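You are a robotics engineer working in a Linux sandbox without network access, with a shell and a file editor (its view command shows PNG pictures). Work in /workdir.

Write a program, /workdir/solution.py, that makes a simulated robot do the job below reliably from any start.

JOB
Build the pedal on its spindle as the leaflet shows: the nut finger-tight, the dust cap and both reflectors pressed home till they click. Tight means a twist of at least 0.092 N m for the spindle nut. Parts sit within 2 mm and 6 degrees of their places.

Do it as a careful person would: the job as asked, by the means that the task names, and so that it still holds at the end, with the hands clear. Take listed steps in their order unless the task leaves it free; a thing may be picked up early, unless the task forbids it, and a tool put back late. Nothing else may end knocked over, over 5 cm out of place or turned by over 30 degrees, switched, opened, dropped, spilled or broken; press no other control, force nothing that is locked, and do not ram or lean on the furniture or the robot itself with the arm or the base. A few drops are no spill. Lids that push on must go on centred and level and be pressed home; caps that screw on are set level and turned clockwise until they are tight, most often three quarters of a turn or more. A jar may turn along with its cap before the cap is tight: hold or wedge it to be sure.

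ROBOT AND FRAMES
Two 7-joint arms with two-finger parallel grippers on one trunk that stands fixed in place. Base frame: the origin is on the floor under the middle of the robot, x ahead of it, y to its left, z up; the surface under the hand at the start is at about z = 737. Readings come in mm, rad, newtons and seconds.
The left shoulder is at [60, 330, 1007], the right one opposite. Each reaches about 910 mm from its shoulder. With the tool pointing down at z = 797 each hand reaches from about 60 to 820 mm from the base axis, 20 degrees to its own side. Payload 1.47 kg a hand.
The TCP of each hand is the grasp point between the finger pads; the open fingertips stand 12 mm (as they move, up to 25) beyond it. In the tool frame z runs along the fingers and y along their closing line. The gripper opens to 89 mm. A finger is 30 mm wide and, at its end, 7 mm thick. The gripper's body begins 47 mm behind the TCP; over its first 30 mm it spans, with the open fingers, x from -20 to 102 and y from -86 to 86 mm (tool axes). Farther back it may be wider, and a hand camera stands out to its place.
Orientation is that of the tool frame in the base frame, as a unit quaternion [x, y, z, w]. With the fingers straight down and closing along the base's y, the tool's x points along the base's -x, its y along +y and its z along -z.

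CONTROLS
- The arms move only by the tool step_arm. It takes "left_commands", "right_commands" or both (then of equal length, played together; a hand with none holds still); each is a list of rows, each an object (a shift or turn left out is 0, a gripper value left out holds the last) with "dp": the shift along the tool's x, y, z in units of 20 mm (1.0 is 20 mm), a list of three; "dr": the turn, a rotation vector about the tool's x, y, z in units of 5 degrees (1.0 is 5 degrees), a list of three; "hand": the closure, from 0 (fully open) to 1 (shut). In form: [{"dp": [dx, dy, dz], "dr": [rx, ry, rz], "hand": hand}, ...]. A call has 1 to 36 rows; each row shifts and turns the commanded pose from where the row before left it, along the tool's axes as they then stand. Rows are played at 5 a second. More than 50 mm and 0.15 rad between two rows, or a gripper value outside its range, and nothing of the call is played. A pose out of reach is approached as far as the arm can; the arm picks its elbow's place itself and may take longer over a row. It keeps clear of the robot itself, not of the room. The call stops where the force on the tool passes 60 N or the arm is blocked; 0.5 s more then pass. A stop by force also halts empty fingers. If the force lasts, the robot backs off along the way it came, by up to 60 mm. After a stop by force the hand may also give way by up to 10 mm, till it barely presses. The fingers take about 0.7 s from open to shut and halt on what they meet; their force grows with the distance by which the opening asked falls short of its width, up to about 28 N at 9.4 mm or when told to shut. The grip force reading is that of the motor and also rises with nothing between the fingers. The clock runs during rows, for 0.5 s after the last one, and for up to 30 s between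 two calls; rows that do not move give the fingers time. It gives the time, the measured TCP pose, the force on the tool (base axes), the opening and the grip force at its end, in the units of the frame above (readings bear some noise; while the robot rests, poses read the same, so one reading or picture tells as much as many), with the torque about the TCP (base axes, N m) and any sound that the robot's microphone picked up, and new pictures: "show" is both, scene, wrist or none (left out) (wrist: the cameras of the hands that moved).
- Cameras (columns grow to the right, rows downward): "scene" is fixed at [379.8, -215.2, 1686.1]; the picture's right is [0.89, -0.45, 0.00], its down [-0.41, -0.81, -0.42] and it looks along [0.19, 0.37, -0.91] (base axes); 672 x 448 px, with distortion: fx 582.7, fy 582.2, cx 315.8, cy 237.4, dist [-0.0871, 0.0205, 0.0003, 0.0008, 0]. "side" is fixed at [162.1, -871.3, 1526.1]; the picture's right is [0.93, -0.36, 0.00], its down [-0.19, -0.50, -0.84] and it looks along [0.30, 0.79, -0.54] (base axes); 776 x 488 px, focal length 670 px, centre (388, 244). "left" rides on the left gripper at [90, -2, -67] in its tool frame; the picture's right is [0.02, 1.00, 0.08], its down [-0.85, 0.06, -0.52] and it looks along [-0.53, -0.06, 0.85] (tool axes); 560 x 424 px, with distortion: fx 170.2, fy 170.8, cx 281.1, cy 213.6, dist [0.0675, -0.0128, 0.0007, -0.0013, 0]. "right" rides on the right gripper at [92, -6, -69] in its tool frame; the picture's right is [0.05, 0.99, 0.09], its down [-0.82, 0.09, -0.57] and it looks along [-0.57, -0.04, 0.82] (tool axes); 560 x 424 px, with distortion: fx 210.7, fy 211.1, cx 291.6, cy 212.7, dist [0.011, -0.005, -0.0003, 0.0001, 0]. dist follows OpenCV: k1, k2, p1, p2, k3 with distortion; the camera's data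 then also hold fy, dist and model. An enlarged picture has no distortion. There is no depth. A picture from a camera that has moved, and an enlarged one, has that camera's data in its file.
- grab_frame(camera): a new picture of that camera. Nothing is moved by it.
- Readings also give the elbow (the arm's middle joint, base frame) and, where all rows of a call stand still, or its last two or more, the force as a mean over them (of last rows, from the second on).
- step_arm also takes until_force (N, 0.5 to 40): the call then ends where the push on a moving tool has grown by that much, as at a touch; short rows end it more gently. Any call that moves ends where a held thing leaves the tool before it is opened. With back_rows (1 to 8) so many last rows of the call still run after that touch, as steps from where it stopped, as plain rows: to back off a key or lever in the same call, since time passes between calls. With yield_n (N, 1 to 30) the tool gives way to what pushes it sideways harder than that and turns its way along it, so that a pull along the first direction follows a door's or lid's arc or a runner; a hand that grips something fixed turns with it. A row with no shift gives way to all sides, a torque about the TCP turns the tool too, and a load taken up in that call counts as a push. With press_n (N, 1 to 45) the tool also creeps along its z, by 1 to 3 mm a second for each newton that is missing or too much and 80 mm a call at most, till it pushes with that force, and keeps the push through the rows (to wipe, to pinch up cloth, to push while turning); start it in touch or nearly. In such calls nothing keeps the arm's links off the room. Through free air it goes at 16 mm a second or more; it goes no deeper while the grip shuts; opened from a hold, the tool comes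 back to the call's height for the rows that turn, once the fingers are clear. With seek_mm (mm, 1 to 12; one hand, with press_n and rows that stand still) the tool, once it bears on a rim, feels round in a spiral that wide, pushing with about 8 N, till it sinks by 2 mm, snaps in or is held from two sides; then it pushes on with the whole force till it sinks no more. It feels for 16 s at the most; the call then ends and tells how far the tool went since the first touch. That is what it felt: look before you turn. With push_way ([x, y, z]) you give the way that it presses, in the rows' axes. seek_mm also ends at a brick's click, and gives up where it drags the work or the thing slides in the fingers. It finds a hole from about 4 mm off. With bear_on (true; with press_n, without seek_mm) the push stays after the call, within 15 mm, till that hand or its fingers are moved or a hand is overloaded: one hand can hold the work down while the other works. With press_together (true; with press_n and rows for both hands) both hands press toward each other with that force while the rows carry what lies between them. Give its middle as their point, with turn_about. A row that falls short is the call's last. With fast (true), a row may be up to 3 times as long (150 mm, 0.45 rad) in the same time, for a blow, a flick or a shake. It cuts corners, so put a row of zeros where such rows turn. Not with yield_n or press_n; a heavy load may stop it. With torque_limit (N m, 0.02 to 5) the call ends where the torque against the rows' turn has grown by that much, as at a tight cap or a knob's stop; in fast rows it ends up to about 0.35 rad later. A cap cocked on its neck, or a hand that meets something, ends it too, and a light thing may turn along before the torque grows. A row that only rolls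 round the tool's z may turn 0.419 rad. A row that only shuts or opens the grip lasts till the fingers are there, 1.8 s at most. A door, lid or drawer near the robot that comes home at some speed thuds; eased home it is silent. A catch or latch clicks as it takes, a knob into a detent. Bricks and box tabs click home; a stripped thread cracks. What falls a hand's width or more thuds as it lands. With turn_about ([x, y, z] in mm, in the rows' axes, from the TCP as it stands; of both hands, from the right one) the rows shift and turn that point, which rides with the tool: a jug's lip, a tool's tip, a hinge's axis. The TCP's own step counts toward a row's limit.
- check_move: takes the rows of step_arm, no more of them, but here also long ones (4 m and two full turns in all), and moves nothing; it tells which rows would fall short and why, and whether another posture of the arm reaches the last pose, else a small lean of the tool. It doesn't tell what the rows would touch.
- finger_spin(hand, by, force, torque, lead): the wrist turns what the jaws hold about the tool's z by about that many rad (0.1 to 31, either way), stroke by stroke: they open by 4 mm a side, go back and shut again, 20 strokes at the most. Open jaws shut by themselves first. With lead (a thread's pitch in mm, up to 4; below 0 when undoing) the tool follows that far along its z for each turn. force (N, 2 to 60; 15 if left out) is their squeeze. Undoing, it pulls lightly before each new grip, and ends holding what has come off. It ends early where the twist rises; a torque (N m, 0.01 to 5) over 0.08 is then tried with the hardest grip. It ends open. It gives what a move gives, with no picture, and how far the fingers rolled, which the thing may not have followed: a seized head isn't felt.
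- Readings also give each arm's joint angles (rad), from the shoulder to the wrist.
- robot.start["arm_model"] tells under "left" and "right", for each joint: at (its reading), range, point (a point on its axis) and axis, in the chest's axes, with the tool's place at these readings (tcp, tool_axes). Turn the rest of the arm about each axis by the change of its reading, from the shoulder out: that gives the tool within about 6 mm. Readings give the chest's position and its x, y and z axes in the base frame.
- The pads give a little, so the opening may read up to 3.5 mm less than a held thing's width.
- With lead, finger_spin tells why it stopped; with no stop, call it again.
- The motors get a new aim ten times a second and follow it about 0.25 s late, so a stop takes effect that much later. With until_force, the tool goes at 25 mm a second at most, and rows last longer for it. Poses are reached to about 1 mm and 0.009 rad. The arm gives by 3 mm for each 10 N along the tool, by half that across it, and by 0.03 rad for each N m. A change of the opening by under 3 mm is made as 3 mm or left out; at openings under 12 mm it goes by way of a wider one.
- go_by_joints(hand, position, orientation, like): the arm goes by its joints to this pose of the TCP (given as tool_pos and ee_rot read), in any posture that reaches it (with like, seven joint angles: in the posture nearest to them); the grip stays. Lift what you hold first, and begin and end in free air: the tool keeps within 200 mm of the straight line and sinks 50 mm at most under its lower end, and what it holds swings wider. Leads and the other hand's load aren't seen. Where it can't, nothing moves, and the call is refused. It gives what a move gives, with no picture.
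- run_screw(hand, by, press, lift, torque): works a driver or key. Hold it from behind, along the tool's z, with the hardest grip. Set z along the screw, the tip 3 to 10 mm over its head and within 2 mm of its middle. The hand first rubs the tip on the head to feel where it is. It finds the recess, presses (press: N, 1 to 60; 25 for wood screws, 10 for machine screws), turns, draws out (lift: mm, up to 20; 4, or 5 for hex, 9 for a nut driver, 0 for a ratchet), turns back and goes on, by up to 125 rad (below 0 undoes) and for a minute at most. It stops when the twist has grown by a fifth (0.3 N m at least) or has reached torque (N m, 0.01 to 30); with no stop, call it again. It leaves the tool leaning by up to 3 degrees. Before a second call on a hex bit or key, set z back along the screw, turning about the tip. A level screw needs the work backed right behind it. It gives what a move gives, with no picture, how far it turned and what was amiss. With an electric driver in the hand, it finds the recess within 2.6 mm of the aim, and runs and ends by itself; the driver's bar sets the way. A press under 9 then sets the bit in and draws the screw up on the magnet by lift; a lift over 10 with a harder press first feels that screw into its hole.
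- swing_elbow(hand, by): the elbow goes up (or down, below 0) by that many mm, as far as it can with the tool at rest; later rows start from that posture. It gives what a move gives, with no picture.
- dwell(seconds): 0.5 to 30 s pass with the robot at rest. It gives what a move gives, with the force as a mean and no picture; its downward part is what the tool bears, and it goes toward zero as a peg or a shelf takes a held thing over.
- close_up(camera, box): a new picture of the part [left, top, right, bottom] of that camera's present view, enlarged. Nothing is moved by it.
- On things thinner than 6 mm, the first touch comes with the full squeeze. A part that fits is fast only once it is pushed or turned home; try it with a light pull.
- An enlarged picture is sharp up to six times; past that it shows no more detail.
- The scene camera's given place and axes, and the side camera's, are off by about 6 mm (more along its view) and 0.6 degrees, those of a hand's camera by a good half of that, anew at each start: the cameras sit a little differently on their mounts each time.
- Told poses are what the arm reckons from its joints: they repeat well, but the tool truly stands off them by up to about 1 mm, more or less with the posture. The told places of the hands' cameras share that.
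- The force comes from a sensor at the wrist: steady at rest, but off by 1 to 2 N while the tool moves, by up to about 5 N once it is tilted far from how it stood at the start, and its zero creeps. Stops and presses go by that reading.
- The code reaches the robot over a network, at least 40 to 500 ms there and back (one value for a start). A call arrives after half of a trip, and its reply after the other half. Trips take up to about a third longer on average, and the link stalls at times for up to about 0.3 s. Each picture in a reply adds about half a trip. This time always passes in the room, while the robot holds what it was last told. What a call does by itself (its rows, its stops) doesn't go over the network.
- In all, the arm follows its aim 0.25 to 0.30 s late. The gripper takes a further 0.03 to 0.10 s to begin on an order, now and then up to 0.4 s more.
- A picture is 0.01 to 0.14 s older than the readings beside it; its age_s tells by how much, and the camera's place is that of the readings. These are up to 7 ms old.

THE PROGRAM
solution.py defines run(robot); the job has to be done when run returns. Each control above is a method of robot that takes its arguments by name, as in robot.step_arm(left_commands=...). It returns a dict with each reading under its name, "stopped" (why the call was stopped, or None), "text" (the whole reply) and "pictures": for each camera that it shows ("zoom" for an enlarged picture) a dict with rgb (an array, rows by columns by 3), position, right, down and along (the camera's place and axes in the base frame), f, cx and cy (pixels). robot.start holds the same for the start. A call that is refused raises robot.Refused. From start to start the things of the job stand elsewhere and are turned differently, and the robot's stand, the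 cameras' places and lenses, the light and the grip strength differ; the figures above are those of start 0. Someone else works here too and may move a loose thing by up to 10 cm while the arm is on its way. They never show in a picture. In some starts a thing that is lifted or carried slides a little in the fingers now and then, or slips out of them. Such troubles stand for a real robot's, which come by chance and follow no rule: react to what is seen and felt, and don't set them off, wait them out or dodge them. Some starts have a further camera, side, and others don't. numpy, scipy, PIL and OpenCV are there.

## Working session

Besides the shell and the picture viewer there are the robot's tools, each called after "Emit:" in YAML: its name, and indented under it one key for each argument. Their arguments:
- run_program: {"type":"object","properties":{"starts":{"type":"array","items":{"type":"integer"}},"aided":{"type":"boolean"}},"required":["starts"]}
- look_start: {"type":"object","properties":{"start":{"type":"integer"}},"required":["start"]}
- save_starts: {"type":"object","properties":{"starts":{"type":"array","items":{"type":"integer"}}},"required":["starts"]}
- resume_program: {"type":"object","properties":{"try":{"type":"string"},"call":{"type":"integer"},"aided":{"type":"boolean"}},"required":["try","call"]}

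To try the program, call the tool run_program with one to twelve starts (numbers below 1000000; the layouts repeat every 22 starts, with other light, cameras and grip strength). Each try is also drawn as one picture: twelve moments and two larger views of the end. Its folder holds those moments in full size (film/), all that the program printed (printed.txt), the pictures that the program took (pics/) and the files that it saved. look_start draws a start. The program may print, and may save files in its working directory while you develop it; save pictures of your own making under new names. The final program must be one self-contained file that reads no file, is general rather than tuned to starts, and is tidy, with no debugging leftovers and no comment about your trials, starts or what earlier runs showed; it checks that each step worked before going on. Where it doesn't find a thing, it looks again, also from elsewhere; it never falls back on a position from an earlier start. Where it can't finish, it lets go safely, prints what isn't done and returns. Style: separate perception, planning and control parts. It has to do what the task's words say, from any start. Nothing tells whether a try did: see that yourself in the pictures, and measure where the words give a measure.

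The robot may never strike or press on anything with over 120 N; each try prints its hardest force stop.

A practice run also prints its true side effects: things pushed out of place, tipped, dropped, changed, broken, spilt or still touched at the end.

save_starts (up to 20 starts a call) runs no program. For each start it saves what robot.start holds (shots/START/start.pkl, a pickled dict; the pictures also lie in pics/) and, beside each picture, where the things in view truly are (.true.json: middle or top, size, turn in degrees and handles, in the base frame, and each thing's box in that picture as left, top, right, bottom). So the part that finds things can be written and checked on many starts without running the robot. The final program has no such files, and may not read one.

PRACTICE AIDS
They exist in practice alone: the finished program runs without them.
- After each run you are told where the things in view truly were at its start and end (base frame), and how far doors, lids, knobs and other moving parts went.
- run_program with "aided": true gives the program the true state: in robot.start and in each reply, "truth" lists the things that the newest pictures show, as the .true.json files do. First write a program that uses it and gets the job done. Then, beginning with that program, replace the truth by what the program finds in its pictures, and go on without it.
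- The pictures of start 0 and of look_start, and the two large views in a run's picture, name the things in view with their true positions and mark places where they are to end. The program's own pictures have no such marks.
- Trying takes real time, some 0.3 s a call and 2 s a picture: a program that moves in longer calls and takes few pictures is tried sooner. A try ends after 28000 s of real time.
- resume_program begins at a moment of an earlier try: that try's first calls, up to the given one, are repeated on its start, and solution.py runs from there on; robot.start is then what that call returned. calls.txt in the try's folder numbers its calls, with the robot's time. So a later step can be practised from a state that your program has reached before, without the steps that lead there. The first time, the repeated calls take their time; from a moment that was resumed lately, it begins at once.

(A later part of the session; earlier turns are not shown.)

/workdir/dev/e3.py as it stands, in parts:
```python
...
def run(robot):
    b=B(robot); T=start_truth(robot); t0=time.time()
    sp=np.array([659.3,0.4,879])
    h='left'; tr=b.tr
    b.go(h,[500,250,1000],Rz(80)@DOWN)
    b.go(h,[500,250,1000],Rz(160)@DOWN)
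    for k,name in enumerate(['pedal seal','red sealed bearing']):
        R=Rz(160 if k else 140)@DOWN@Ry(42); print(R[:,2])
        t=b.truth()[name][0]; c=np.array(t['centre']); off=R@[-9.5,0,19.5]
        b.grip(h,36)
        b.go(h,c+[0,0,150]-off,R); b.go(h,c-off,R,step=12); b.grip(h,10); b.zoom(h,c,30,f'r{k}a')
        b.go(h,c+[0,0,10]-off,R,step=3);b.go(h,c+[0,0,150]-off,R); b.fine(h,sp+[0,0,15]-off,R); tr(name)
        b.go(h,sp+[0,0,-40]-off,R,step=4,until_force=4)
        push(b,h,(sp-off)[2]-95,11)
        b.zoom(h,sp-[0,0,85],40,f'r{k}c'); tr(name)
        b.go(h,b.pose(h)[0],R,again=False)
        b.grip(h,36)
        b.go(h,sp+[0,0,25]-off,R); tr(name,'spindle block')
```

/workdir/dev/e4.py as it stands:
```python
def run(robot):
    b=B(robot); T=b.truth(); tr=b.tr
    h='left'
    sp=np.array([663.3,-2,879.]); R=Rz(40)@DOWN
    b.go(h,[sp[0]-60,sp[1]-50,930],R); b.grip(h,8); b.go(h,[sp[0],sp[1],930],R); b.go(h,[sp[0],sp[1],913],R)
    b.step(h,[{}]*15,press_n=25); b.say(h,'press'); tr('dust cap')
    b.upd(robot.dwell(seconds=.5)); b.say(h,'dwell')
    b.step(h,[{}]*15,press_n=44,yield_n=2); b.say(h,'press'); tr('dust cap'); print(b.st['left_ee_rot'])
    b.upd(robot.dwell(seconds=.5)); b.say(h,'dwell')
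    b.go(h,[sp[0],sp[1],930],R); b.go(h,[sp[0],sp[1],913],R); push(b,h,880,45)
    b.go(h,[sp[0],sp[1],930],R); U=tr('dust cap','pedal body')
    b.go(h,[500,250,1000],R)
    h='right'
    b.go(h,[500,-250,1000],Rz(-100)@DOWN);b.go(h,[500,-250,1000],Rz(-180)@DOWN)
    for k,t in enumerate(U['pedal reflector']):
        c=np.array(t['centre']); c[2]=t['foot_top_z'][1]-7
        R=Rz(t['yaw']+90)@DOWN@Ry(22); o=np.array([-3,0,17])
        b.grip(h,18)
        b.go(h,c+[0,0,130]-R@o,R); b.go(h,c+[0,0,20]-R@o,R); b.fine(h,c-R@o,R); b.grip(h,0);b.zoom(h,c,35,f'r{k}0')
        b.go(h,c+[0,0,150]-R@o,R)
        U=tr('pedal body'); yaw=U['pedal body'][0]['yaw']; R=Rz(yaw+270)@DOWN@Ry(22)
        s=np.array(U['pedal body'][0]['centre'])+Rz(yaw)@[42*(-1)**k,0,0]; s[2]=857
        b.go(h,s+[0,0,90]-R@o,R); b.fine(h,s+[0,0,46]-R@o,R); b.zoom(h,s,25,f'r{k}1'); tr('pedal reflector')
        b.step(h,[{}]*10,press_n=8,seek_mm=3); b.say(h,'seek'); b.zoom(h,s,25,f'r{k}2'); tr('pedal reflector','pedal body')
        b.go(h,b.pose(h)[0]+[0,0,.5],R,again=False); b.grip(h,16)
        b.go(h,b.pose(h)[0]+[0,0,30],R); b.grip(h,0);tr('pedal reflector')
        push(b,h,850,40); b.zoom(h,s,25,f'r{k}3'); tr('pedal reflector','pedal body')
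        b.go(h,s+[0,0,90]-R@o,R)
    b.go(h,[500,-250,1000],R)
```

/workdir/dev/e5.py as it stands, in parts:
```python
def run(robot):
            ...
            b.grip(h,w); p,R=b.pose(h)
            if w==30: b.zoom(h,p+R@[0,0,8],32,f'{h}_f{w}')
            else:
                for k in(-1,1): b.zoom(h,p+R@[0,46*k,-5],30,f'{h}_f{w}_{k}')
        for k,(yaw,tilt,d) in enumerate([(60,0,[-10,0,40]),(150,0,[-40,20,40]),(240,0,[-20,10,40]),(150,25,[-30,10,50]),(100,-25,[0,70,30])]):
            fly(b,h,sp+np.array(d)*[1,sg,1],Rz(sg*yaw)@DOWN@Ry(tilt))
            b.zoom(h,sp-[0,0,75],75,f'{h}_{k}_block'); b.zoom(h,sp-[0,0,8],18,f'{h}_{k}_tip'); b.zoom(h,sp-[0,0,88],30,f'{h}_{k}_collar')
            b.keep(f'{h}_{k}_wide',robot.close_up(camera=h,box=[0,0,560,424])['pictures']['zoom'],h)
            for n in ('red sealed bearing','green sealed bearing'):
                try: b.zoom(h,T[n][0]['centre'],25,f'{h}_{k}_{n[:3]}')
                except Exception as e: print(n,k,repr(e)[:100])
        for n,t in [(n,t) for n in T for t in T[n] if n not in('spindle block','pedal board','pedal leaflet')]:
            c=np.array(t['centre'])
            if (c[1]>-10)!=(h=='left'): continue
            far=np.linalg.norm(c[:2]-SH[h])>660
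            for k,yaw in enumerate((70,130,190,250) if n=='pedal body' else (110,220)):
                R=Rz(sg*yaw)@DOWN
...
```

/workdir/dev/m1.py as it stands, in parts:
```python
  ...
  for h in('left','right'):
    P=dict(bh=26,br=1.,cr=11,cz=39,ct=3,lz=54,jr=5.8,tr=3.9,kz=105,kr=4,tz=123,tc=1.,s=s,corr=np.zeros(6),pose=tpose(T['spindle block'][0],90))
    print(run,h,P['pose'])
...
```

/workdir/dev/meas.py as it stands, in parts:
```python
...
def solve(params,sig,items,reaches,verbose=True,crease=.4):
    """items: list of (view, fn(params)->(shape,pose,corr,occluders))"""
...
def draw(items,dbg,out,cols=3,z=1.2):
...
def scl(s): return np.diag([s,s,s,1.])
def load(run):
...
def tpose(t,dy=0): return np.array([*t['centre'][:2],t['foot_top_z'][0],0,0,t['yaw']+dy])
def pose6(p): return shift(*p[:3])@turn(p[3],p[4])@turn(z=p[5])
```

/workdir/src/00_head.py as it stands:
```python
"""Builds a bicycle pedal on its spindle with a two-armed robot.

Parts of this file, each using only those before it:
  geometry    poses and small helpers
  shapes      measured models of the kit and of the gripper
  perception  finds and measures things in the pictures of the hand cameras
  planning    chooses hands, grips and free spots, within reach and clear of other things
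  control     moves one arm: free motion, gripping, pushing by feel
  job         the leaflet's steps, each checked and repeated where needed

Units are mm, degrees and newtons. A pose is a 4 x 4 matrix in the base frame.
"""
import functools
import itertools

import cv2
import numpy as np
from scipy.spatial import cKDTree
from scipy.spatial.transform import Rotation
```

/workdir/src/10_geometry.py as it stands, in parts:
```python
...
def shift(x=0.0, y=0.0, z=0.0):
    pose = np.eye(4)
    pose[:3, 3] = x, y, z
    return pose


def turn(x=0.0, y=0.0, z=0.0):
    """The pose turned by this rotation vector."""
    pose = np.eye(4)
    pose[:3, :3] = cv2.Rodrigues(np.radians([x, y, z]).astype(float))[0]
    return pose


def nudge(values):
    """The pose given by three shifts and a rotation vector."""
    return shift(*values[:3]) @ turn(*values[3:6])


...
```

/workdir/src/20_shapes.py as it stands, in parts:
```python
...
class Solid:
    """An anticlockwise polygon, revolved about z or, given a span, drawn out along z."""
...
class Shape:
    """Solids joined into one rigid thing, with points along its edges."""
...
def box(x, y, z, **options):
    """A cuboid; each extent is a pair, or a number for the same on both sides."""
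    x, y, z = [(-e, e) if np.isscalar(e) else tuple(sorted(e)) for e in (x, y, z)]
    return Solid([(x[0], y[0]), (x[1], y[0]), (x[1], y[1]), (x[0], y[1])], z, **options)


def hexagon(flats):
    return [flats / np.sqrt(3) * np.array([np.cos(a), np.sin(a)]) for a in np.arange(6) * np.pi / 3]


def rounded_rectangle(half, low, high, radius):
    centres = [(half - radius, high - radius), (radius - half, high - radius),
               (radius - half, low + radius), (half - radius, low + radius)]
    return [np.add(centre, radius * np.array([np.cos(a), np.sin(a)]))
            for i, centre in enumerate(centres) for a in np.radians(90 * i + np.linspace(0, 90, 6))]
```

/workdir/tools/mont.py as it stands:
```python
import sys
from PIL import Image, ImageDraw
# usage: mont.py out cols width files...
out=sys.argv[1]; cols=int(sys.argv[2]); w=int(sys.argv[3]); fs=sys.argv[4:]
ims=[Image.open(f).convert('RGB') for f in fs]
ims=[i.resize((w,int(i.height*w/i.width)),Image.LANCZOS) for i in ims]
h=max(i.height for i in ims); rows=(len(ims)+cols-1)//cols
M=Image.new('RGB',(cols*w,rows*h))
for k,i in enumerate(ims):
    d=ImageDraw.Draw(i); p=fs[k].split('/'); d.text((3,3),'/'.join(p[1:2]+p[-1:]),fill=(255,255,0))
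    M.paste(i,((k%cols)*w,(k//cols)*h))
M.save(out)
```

View /tmp/m1.png

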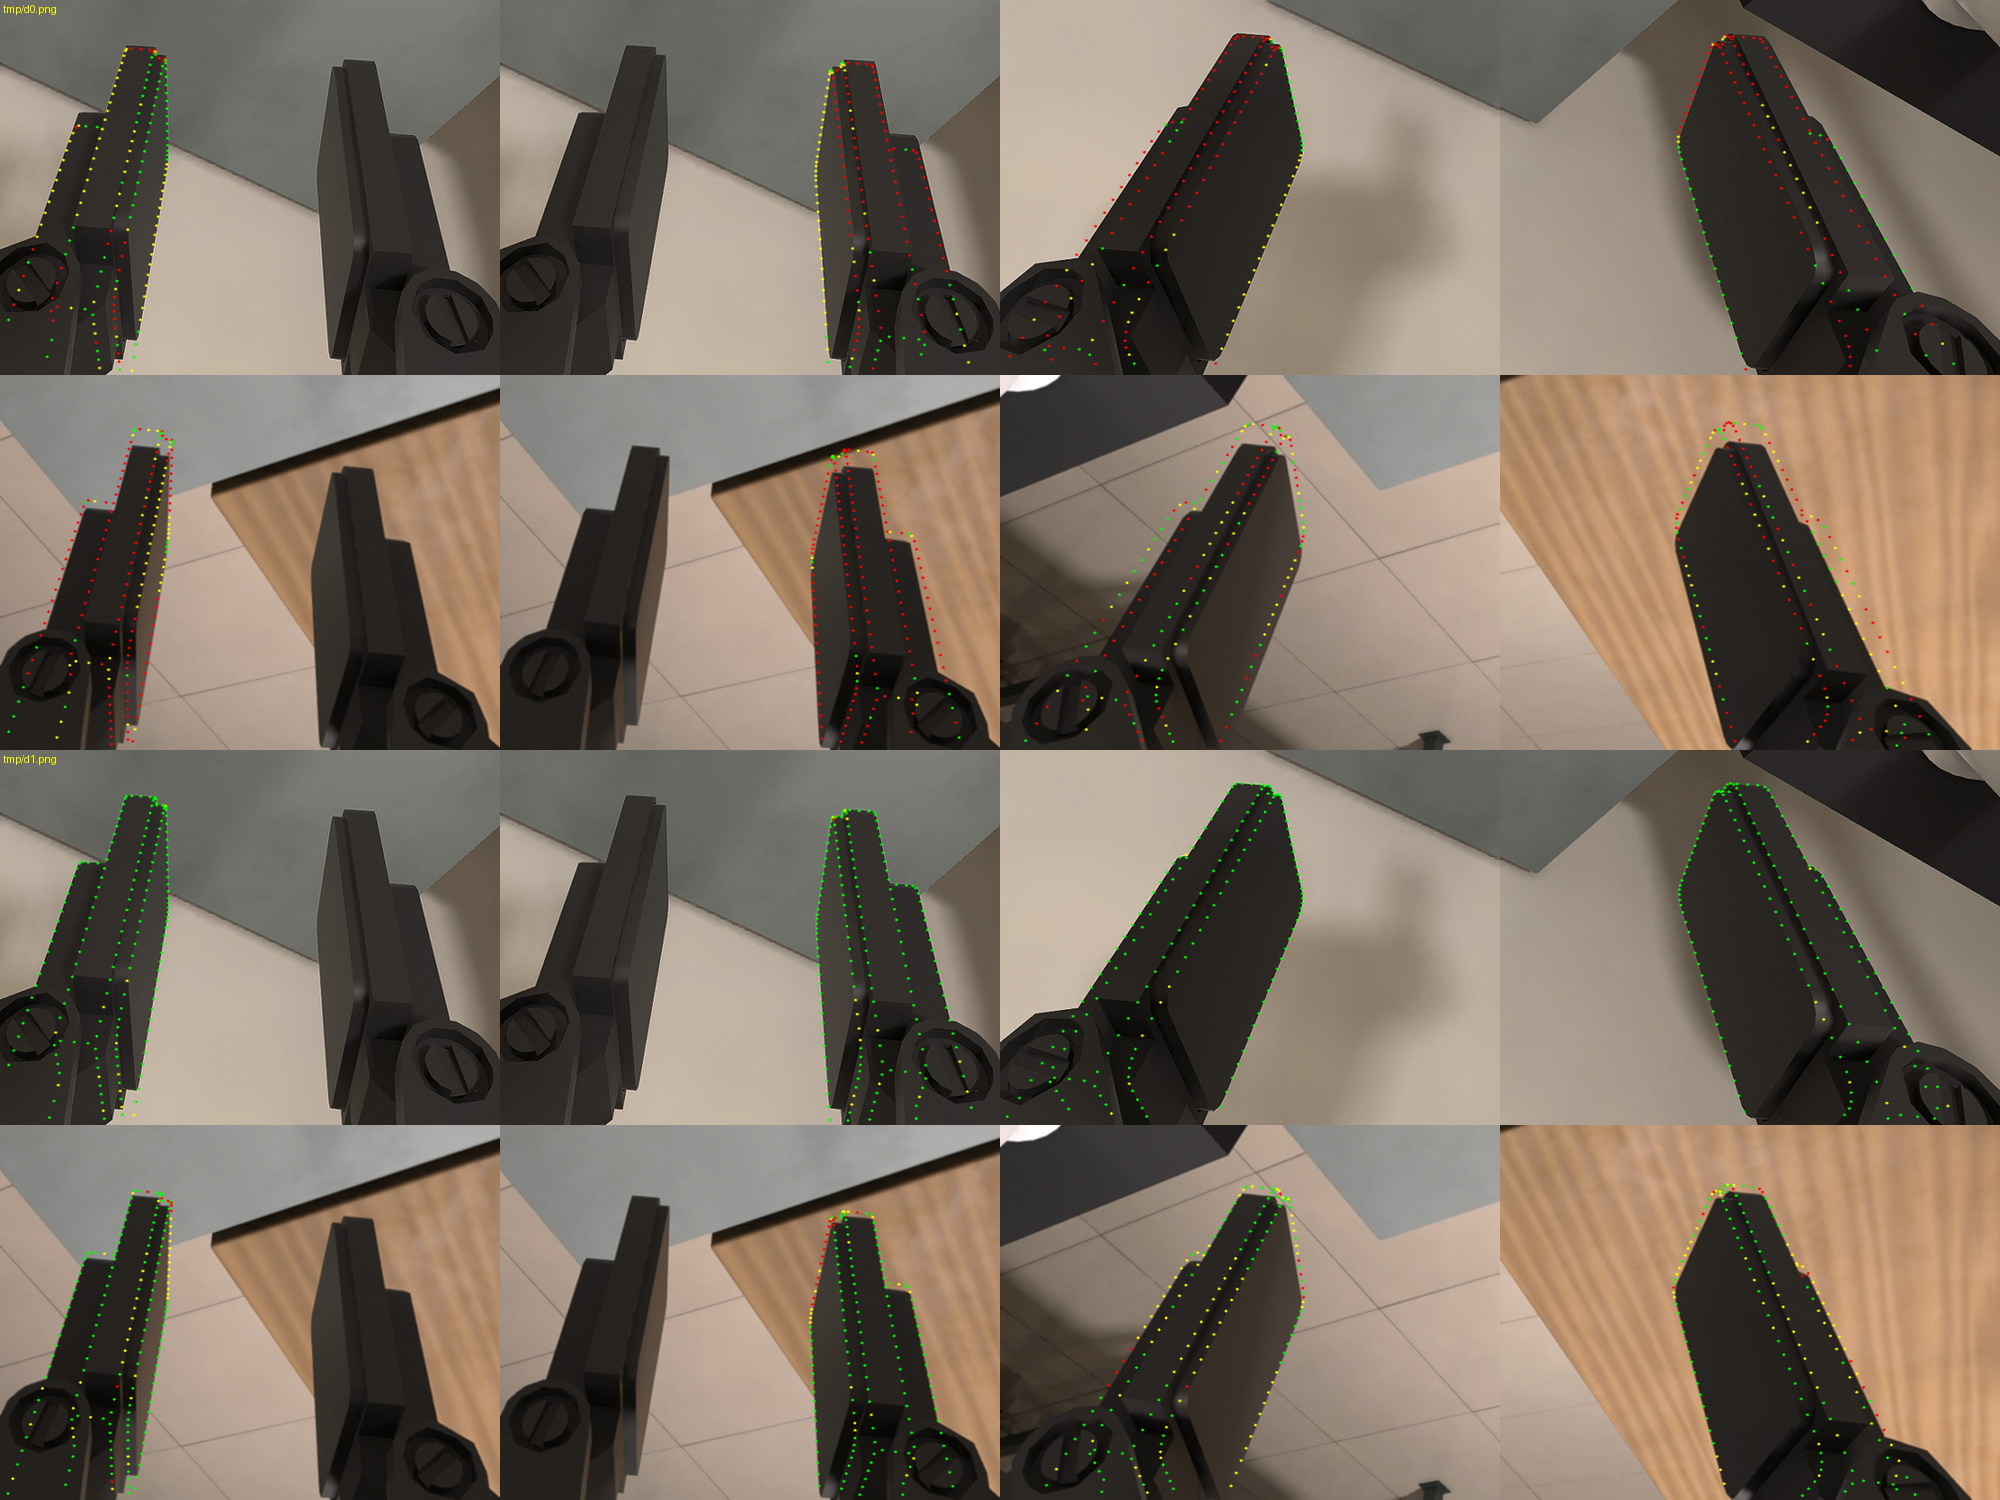

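```bash
cd /workdir && cat > dev/m3.py <<'E'
exec(open('/workdir/dev/meas.py').read())
res=pickle.load(open('/tmp/m1.pkl','rb')); P=pickle.load(open('/tmp/m2.pkl','rb'))
@cached
def finger(pw,pe,pl,pr,pt,fw,fl,fr,ft,bw,be,bt):
    at=turn(x=90)
    return Shape([Solid(rounded_rectangle(pw,-pl,-pe,pr),(0,pt),at),Solid(rounded_rectangle(fw,-fl,0,fr)[:12]+[(-fw,-fl),(fw,-fl)],(pt,ft),at),Solid(rounded_rectangle(bw,-42,-be,7)[:12]+[(-bw,-42),(bw,-42)],(ft,bt),at)])
@cached
def spindle(bh,br,cr,cz,ct,lz,jr,tr,kz,kr,tz,tc):
    return Shape([box(50,50,(0,bh),rounding=br),Solid(hexagon(15),(bh,cz-ct)),Solid([(0,cz-ct),(cr,cz-ct),(cr,cz),(jr,cz),(jr,lz),(kr,kz),(tr,tz),(tr,133-tc),(tr-tc,133),(0,133)])])
P.update({k:v for k,v in res['016_start10','left'].items() if k not in('corr','pose','s')})
P['c0r']=np.array([7.5,1,-2,0,0,0.])
items=[];sig={}
for run,s in(('016_start0',.996),('016_start10',.98)):
  vs,T=load(run); sk='s'+run[9:]; P[sk]=s; sig[sk]=.002
  for h in('left','right'):
    k='c'+run[9:]+h[0]; it=[]
    for n,sides in(('f30',(0,180)),('f89_-1',(0,)),('f89_1',(180,))):
        v=vs[f'{h}_{n}']
        for a in sides:
            it.append((v,lambda P,v=v,a=a,k=k:(finger(P),v.tool@turn(z=a)@shift(0,-v.w/2,P['e30' if v.w<50 else 'e89']),P[k],[])))
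    P,d=solve(P,{k:[4,4,4,.4,.4,.4]},it,[2,1.5,1,.7,.5,.3,.3])
    P['p'+k]=res[run,h]['pose']*[1,1,1,0,0,1]
    if k=='c0r': P['p'+k][2]=749
    fn=lambda P,k=k,sk=sk:(spindle(P),pose6(P['p'+k])@scl(P[sk]),P[k],[])
    i2=[(vs[f'{h}_{j}_{n}'],fn) for n in('block','collar','tip') for j in range(5)]
    P,d=solve(P,{'p'+k:[3,3,3,.2,.2,1],sk:.002},i2[:5],[3,2,1.5,1,.7,.5,.3,.3])
    items+=it+i2; sig[k]=[4,4,4,.4,.4,.4]; sig['p'+k]=[3,3,3,.2,.2,1]
sig.update(pw=1,pe=1,pl=3,pr=1,pt=1,fw=1,fl=3,fr=1,ft=1,bw=2,be=3,bt=2,e30=1,e89=1,bh=1,br=.5,cr=1,cz=1,ct=1,lz=2,jr=.5,tr=.3,kr=.3,tz=2,tc=.5)
P,d=solve(P,sig,items,[.7,.5,.4,.3,.3])
pickle.dump(P,open('/tmp/m3.pkl','wb'))
E
time python3 dev/m3.py
```

```text
med [0.039, 0.03, 0.031, 0.032]
c0l=[ 0.29  0.85 -3.03  0.26 -0.23 -0.07]±[0.04 0.02 0.05 0.05 0.13 0.05]
med [0.202, 0.148, 0.261, 0.262, 0.17]
pc0l=[600.09  18.76 750.7   -0.05   0.08   5.81]±[0.03 0.03 0.09 0.02 0.02 0.05]  s0=0.9893±0.0006
med [0.055, 0.039, 0.03, 0.033]
c0r=[ 6.26  1.12 -1.66 -0.17  0.09 -0.08]±[0.04 0.02 0.06 0.05 0.16 0.06]
med [0.151, 0.157, 0.098, 0.12, 0.133]
pc0r=[599.3   18.79 749.05  -0.11   0.05   5.98]±[0.03 0.03 0.07 0.02 0.02 0.04]  s0=0.9941±0.0005
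med [0.031, 0.034, 0.034, 0.035]
c10l=[ 1.54  1.68 -0.69 -0.2   0.46 -0.09]±[0.04 0.02 0.05 0.05 0.13 0.05]
med [0.182, 0.072, 0.297, 0.075, 0.107]
pc10l=[600.18  66.56 747.42  -0.06   0.18  -0.72]±[0.03 0.03 0.08 0.02 0.02 0.04]  s10=0.9833±0.0005
med [0.058, 0.052, 0.035, 0.034]
c10r=[-0.25  1.06 -5.54  0.19  0.12  0.25]±[0.03 0.02 0.05 0.05 0.14 0.06]
med [0.171, 0.068, 0.227, 0.095, 0.143]
pc10r=[601.49  66.14 750.66  -0.02   0.09  -0.69]±[0.03 0.03 0.08 0.02 0.02 0.04]  s10=0.976±0.0005
med [0.045, 0.087, 0.057, 0.042, 0.13, 0.093, 0.138, 0.065, 0.078, 0.102, 0.073, 0.054, 0.053, 0.049, 0.122, 0.071, 0.073, 0.07, 0.073, 0.064, 0.051, 0.053, 0.042, 0.164, 0.136, 0.097, 0.118, 0.111, 0.055, 0.114, 0.089, 0.047, 0.067, 0.066, 0.068, 0.079, 0.042, 0.059, 0.089, 0.052, 0.045, 0.055, 0.11, 0.103, 0.128, 0.105, 0.109, 0.054, 0.066, 0.065, 0.061, 0.07, 0.09, 0.079, 0.078, 0.063, 0.101, 0.107, 0.048, 0.076, 0.033, 0.15, 0.071, 0.108, 0.059, 0.069, 0.071, 0.074, 0.063, 0.042, 0.056, 0.074, 0.047, 0.106, 0.034, 0.059]
s0=0.9948±0.0006  c0l=[ 0.58  0.88 -2.82  0.18 -0.13 -0.06]±[0.03 0.01 0.04 0.01 0.02 0.01]  pc0l=[600.15  18.53 749.18  -0.15   0.03   5.98]±[0.02 0.02 0.1  0.01 0.01 0.03]  c0r=[ 6.43  1.13 -1.44 -0.19  0.   -0.04]±[0.03 0.01 0.04 0.01 0.02 0.01]  pc0r=[599.28  18.75 748.71  -0.12   0.08   5.92]±[0.02 0.02 0.1  0.01 0.01 0.03]  s10=0.9798±0.0006  c10l=[ 1.71  1.74 -0.64 -0.27  0.32  0.04]±[0.03 0.01 0.04 0.01 0.02 0.01]  pc10l=[599.87  66.48 747.95   0.02   0.3   -0.8 ]±[0.02 0.02 0.1  0.01 0.01 0.04]  c10r=[-0.03  1.01 -5.64  0.24  0.14  0.21]±[0.03 0.01 0.04 0.01 0.02 0.01]  pc10r=[601.49  66.28 749.89   0.01   0.08  -0.7 ]±[0.02 0.02 0.1  0.01 0.01 0.03]  pw=14.56±0.05  pe=1.34±0.1  pl=47.17±0.14  pr=2.45±0.18  pt=2.01±0.04  fw=16.06±0.07  fl=48.62±0.11  fr=3.96±0.19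  ft=7.0±0.04  bw=7.98±0.1  be=7.27±0.11  bt=13.98±0.05  e30=24.58±0.09  e89=12.15±0.09  bh=26.99±0.11  br=1.93±0.14  cr=11.02±0.01  cz=39.53±0.07  ct=2.7±0.11  lz=55.16±0.09  jr=5.98±0.01  tr=4.02±0.01  kr=3.94±0.01  tz=123.88±0.05  tc=1.06±0.01
real	0m17.655s
user	0m17.969s
sys	0m0.412s
```

```bash
cd /workdir
cat > dev/m4.py <<'E'
exec(open('/workdir/dev/meas.py').read())
C=pickle.load(open('/tmp/m3.pkl','rb'))
D={r:load(r) for r in('016_start0','016_start10')}
@cached
def bearing(ro,ri,h,co,ci,r0,r1): return Shape([Solid([(ri,0),(ro-co,0),(ro,co),(ro,h-co),(ro-co,h),(r1,h),(r0,h),(ri+ci,h),(ri,h-ci)])])
@cached
def seal(ro,ri,h,co,ci): return Shape([Solid([(ri,0),(ro-co,0),(ro,co),(ro,h-co),(ro-co,h),(ri+ci,h),(ri,h-ci)])])
@cached
def cap(ro,h,cr,cz): return Shape([Solid([(0,0),(ro,0),(ro,h-cz),(ro-cr,h),(0,h)])])
@cached
def nut(af,ri,h,ci,cz,rt): return Shape([Solid([(ri,0),(rt,0),(rt,h),(ri+ci,h),(ri,h-ci)])]+[Solid([(5.2,-3),(af/2,-af/2/3**.5),(af/2,af/2/3**.5),(5.2,3)],(cz,h-cz),turn(z=30+60*i)) for i in range(6)],1)
@cached
def refl(a,b,h,r): return Shape([box(a,b,(0,h),rounding=r)],1)
def fitpart(name,model,dims,free,reaches,lying=None,z=.9):
    P=dict(dims); sig={}; items=[]
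    for run,(vs,T) in D.items():
        for t in T[name]:
            key=f"{name.replace(' ','')}{int(t['centre'][1])}"; k='p'+key[-5:]+run[9:]; P[k]=tpose(t); sig[k]=[2,2,1,.3,.3,2]
            if 'seal' in name: sig[k]=[2,2,1,2,2,1e-3]
            for n,v in vs.items():
                if n.endswith(key):
                    c='c'+run[9:]+v.hand[0]
                    if n.split('_')[1]=='p0': P[k][:3]+=C['p'+c][:3]-tpose(T['spindle block'][0])[:3]; print(k,P[k])
                    items.append((v,lambda P,k=k,c=c,run=run:(model(P),pose6(P[k])@scl(C['s'+run[9:]]),C[c],[])))
    P,d=solve(P,sig,items,reaches,verbose=False)
    P,d=solve(P,{**sig,**free},items,[.8,.6,.5,.4,.3,.3,.25,.25]); draw(items,d,f'/tmp/f_{name[-9:].replace(" ","")}{name[0]}.png',4,z)
if __name__=='__main__':
  fitpart('green sealed bearing',bearing,dict(ro=11,ri=4.1,h=7,co=.5,ci=.6,r0=6.4,r1=9.3),dict(ro=.3,ri=.3,h=.3,co=.2,ci=.2,r0=.5,r1=.5),[1.5,1.5,1,1,.7,.5])
  fitpart('red sealed bearing',bearing,dict(ro=12,ri=6.1,h=6,co=.5,ci=.6,r0=8.1,r1=10.5),dict(ro=.3,ri=.3,h=.3,co=.2,ci=.2,r0=.5,r1=.5),[1.5,1.5,1,1,.7,.5])
  fitpart('pedal seal',seal,dict(ro=12,ri=6,h=4,co=.7,ci=.7),dict(ro=.3,ri=.3,h=.3,co=.2,ci=.2),[2,1.5,1,1,.7,.5])
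  fitpart('dust cap',cap,dict(ro=16.2,h=21,cr=1.2,cz=2.5),dict(ro=.5,h=1,cr=1,cz=1),[2,1.5,1,1,.7,.5])
  fitpart('spindle nut',nut,dict(af=13,ri=4.1,h=9,ci=.5,cz=.3,rt=6.45),dict(af=.3,ri=.3,h=.5,ci=.3,rt=.3),[2,1.5,1,1,.7,.5])
  fitpart('pedal reflector',refl,dict(a=2.5,b=6.5,h=52,r=.5),dict(a=.3,b=.3,h=1,r=.3),[2,1.5,1,1,.7,.5])
E
python3 dev/m4.py; python3 tools/mont.py /tmp/m1.png 1 1500 /tmp/f_*[dgrs].png /tmp/f_edalsealp.png; ls /tmp/f_*
```

```text
pg-1310 [ 559.28 -131.25  756.71    0.      0.     94.  ]
png20910 [615.87 209.48 755.95   0.     0.   -95.  ]
med [0.047, 0.023, 0.033, 0.049]
pg-1310=[ 559.66 -130.56  756.76   -0.2     0.09   94.  ]±[0.04 0.03 0.07 0.26 0.33 0.  ]  png20910=[616.23 209.06 755.77   0.1    0.63 -95.  ]±[0.04 0.04 0.07 0.29 0.36 0.  ]  ro=11.06±0.02  ri=4.18±0.02  h=7.09±0.07  co=0.42±0.03  ci=0.52±0.03  r0=6.47±0.03  r1=9.36±0.03
png1650 [603.15 164.53 757.18   0.     0.    95.  ]
png-7510 [545.49 -74.72 757.89   0.     0.    89.  ]
med [0.033, 0.066, 0.062, 0.028]
png1650=[603.01 165.12 757.27  -0.18   0.    95.  ]±[0.03 0.03 0.07 0.25 0.32 0.  ]  png-7510=[546.27 -74.44 757.66   0.24   0.2   89.  ]±[0.04 0.03 0.07 0.26 0.33 0.  ]  ro=12.04±0.02  ri=6.21±0.02  h=5.93±0.08  co=0.43±0.04  ci=0.49±0.04  r0=8.12±0.03  r1=10.58±0.03
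pal1570 [530.15 156.53 757.18   0.     0.    93.  ]
pal20910 [547.87 209.48 755.95   0.     0.   -91.  ]
med [0.086, 0.054, 0.066, 0.064]
pal1570=[530.73 157.   757.09  -0.27  -0.08  93.  ]±[0.04 0.03 0.07 0.32 0.41 0.  ]  pal20910=[547.85 209.51 755.71   0.16   0.81 -91.  ]±[0.03 0.03 0.07 0.31 0.39 0.  ]  ro=12.06±0.03  ri=6.15±0.03  h=4.17±0.08  co=0.46±0.04  ci=0.65±0.05
pap2650 [ 640.15  264.53  737.18    0.      0.   -144.  ]
pap17610 [ 637.87  176.48  747.95    0.      0.   -145.  ]
med [0.094, 0.057, 0.044, 0.048]
pap2650=[ 640.15  265.28  736.94    0.05    0.21 -143.96]±[0.06 0.05 0.12 0.23 0.24 1.67]  pap17610=[ 637.8   176.6   748.3     0.1     0.25 -145.26]±[0.04 0.04 0.1  0.22 0.21 1.51]  ro=16.27±0.02  h=20.23±0.16  cr=1.23±0.07  cz=3.14±0.21
pt-1140 [ 529.28 -114.25  748.71    0.      0.    -59.  ]
pt-18410 [ 536.49 -183.72  737.89    0.      0.    121.  ]
med [0.066, 0.048, 0.082, 0.033]
pt-1140=[ 529.75 -114.46  748.49   -0.14   -0.    -58.68]±[0.03 0.03 0.06 0.21 0.23 0.3 ]  pt-18410=[ 536.74 -184.09  738.     -0.01   -0.05  121.09]±[0.03 0.03 0.07 0.22 0.22 0.29]  af=13.08±0.03  ri=4.09±0.02  h=9.1±0.07  ci=0.5±0.04  rt=6.56±0.02
por-730 [695.28 -73.25 748.71   0.     0.    80.  ]
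pr-1050 [ 740.28 -105.25  748.71    0.      0.    -92.  ]
por-1210 [714.49 -11.72 749.89   0.     0.    98.  ]
por-6410 [710.49 -63.72 749.89   0.     0.   113.  ]
med [0.052, 0.042, 0.056, 0.062, 0.072, 0.123, 0.063, 0.091]
por-730=[695.7  -72.94 748.35  -0.06   0.1   80.22]±[0.04 0.08 0.15 0.1  0.08 0.48]  pr-1050=[ 740.54 -104.66  748.23   -0.15    0.13  -90.83]±[0.04 0.07 0.14 0.1  0.08 0.53]  por-1210=[714.55 -11.69 749.53  -0.15   0.15 100.05]±[0.05 0.07 0.15 0.1  0.09 0.59]  por-6410=[710.92 -63.59 749.25  -0.18   0.26 111.8 ]±[0.04 0.07 0.15 0.11 0.07 0.62]  a=2.19±0.05  b=6.4±0.02  h=52.49±0.15  r=0.15±0.14
/tmp/f_dbearingg.png
/tmp/f_dbearingr.png
/tmp/f_dustcapd.png
/tmp/f_edalsealp.png
/tmp/f_indlenuts.png
/tmp/f_reflectorp.png
```

View /tmp/m1.png

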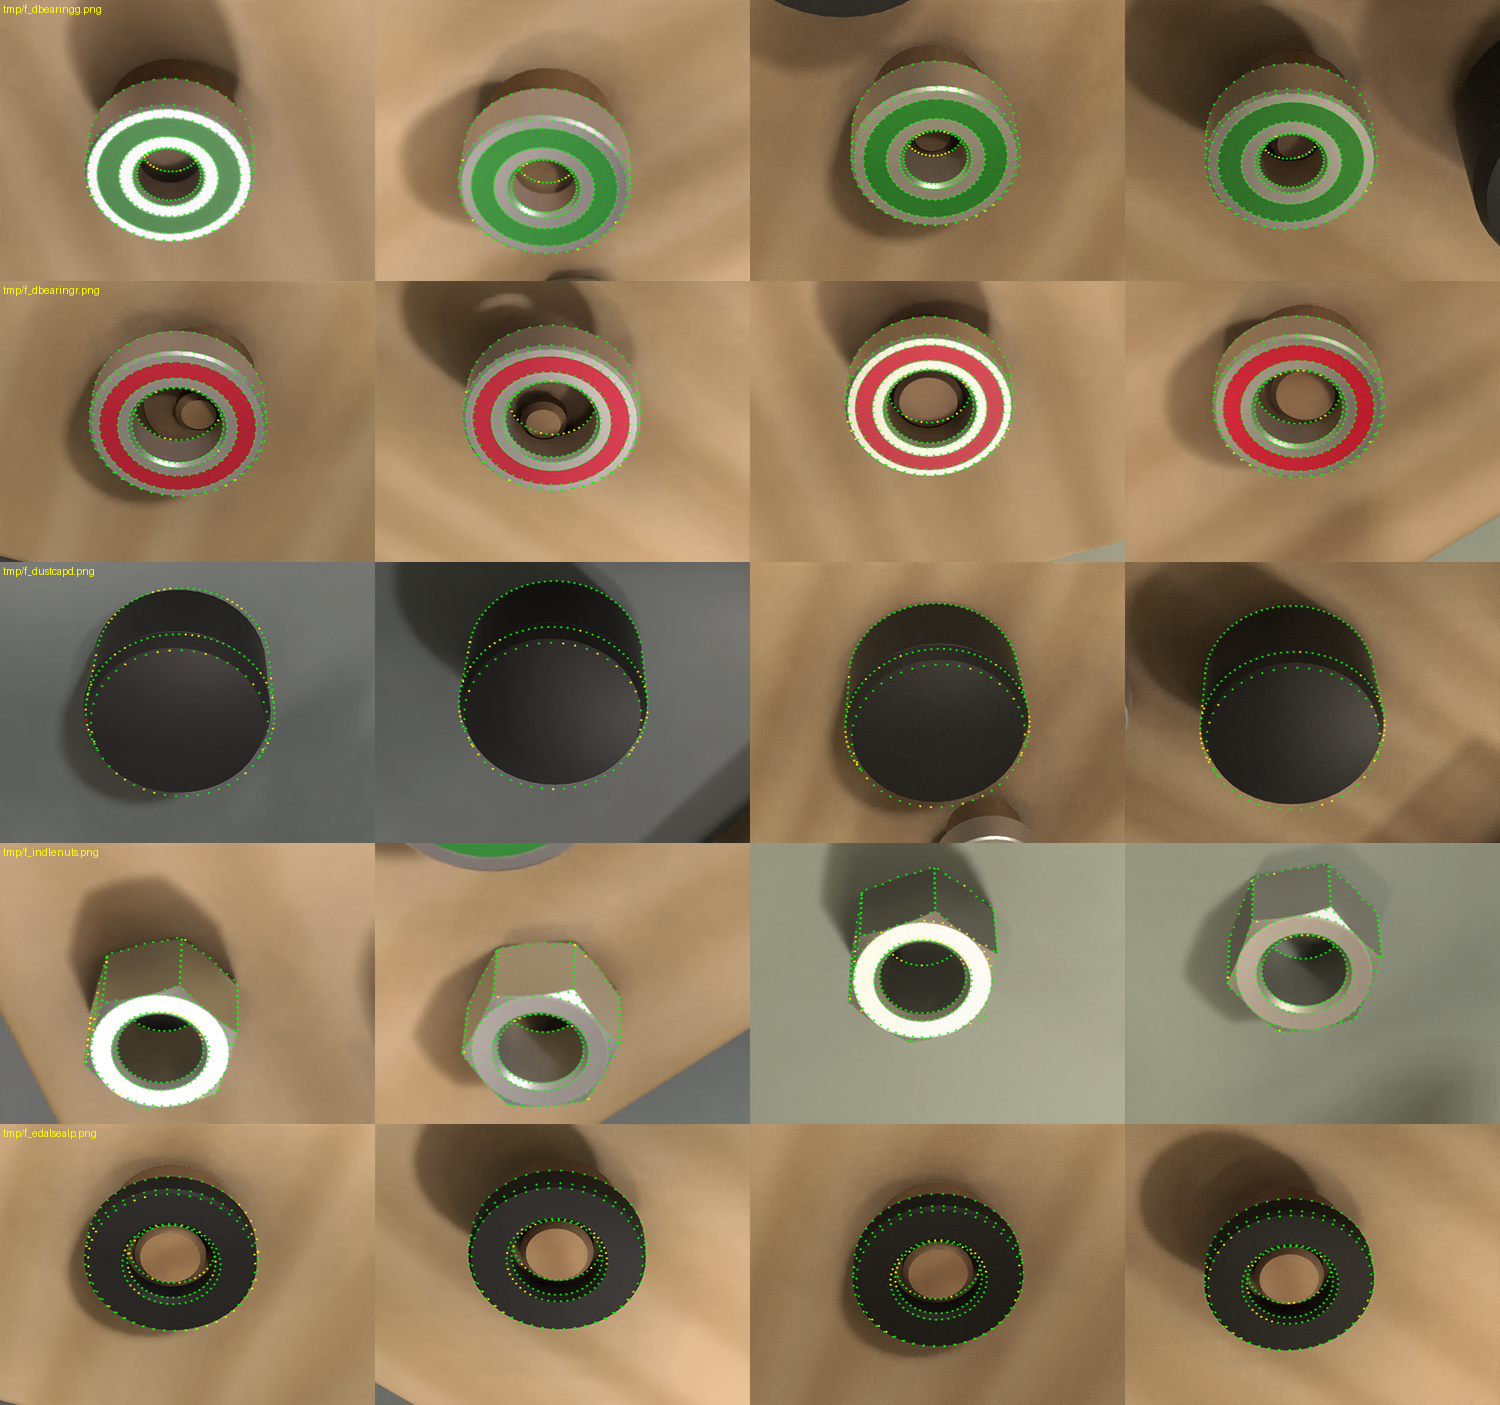

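```bash
cd /workdir && cat > dev/m5.py <<'E'
__name__='x'
exec(open('/workdir/dev/m4.py').read())
fitpart('dust cap',cap,dict(ro=16.2,h=19.5,cr=1.5,cz=3),dict(ro=.5,h=1,cr=1,cz=1),[2,1.5,1,1,.7,.5])
@cached
def body(rt,rb,zb,rc,zc,zn,rn,h,rr,zr,ri,rq,cy,c0,c1,c2,c3,x0,x1,x2,sy,sw,lx,ly,zf,ro):
    S=[Solid([(rq,0),(rb-.5,0),(rb,.5),(rb,zb),(rt,zb),(rt,zc),(rc,zc),(rc,zn),(rn,zn),(rn,h-.6),(rn-.6,h),(rr+.5,h),(rr,h-.5),(rr,zr),(ri,zr),(ri,9),(rq,9)])]
    for k in(-1,1):
        S+=[box((k*9,k*x0),cy,(c0,c1),rounding=ro),box((k*9,k*x0),cy,(c2,c3),rounding=ro),box((k*x0,k*x1),sy,(c0,c3),rounding=ro),box((k*x1,k*x2),sy,(c0,zf),rounding=ro)]
        for j in(-1,1): S+=[box((k*x1,k*x2),(j*sw,j*sy),(zf,c3),rounding=ro),box((k*lx,k*x2),(j*ly,j*sw),(zf,c3-2),rounding=ro/2)]
    return Shape(S,1.5)
P=dict(rt=12.5,rb=15.5,zb=9,rc=15.7,zc=70,zn=76,rn=14,h=82,rr=11.1,zr=75,ri=8,rq=12.1,cy=9,c0=12,c1=19,c2=63,c3=70,x0=35,x1=39.5,x2=46,sy=10.5,sw=7,lx=44.8,ly=5.5,zf=17,ro=.8)
sig={};items=[]
for run,(vs,T) in D.items():
    t=T['pedal body'][0]; k='p'+run[9:]; c='c'+run[9:]+'l'; s=C['s'+run[9:]]; off=C['p'+c][:3]-tpose(T['spindle block'][0])[:3]; print(t)
    base=shift(*(t['centre']+off))@turn(z=t['yaw'])@(turn(x=90) if t['tilt']>45 or t['size'][2]<50 else np.eye(4))@shift(z=-41*s)
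    P[k]=np.zeros(6); sig[k]=[2,2,2,3,3,5]
    for n,v in vs.items():
        if 'pedalbody' in n: items.append((v,lambda P,k=k,c=c,s=s,base=base:(body(P),base@nudge(P[k])@scl(s),C[c],[])))
P,d=solve(P,sig,items,[3,2,2,1.5,1,1]); draw(items,d,'/tmp/d0.png',4,.9)
P,d=solve(P,{**sig,**{k:.7 for k in P if k[0]!='p' and k!='ro'},'ro':.3},items,[1.5,1.5,1,1,.8,.6,.5,.4,.4]); draw(items,d,'/tmp/d1.png',3,1.2)
pickle.dump(P,open('/tmp/m5.pkl','wb'))
E
time python3 dev/m5.py
```

```text
pap2650 [ 640.15  264.53  737.18    0.      0.   -144.  ]
pap17610 [ 637.87  176.48  747.95    0.      0.   -145.  ]
med [0.111, 0.047, 0.023, 0.02]
pap2650=[ 640.42  265.53  737.69   -0.01    0.3  -145.65]±[0.05 0.05 0.09 0.19 0.21 1.53]  pap17610=[ 637.79  176.6   748.33    0.08    0.33 -145.13]±[0.04 0.04 0.08 0.18 0.18 1.4 ]  ro=16.27±0.02  h=18.64±0.1  cr=1.22±0.04  cz=3.08±0.04
{'name': 'pedal body', 'centre': [441.0, -2.0, 753.0], 'size': [92.0, 32.0, 82.0], 'yaw': -88.0, 'tilt': 90, 'foot_top_z': [732.0, 774.0]}
{'name': 'pedal body', 'centre': [470.0, 80.0, 778.0], 'size': [91.0, 31.0, 81.0], 'yaw': -24.0, 'tilt': 0, 'foot_top_z': [737.0, 818.0]}
med [0.231, 0.322, 0.355, 0.316, 0.333, 0.259, 0.263, 0.312]
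p0=[ 0.09  0.27 -0.37  0.35 -0.2   1.37]±[0.03 0.07 0.02 0.07 0.04 0.11]  p10=[ 0.57  0.15 -0.26 -0.07 -0.04  0.21]±[0.05 0.04 0.03 0.04 0.04 0.04]
med [0.183, 0.247, 0.198, 0.176, 0.126, 0.103, 0.121, 0.135]
p0=[ 0.02 -0.13 -0.43 -0.08 -0.16  2.89]±[0.03 0.06 0.03 0.07 0.03 0.1 ]  p10=[ 0.13  0.37 -0.27 -0.    0.25 -0.03]±[0.04 0.03 0.05 0.03 0.03 0.03]  rt=13.57±0.02  rb=15.96±0.03  zb=9.18±0.05  rc=15.95±0.03  zc=70.15±0.06  zn=76.91±0.06  rn=13.75±0.02  h=82.28±0.05  rr=11.33±0.03  zr=75.06±0.12  ri=7.95±0.05  rq=13.06±0.1  cy=8.91±0.04  c0=12.24±0.05  c1=20.34±0.06  c2=61.75±0.08  c3=70.06±0.05  x0=35.2±0.05  x1=39.15±0.07  x2=46.36±0.03  sy=10.9246±0.0434  sw=6.9697±0.0737  lx=44.88±0.04  ly=5.19±0.05  zf=17.34±0.15  ro=0.55±0.12
real	0m51.533s
user	0m51.859s
sys	0m0.800s
```

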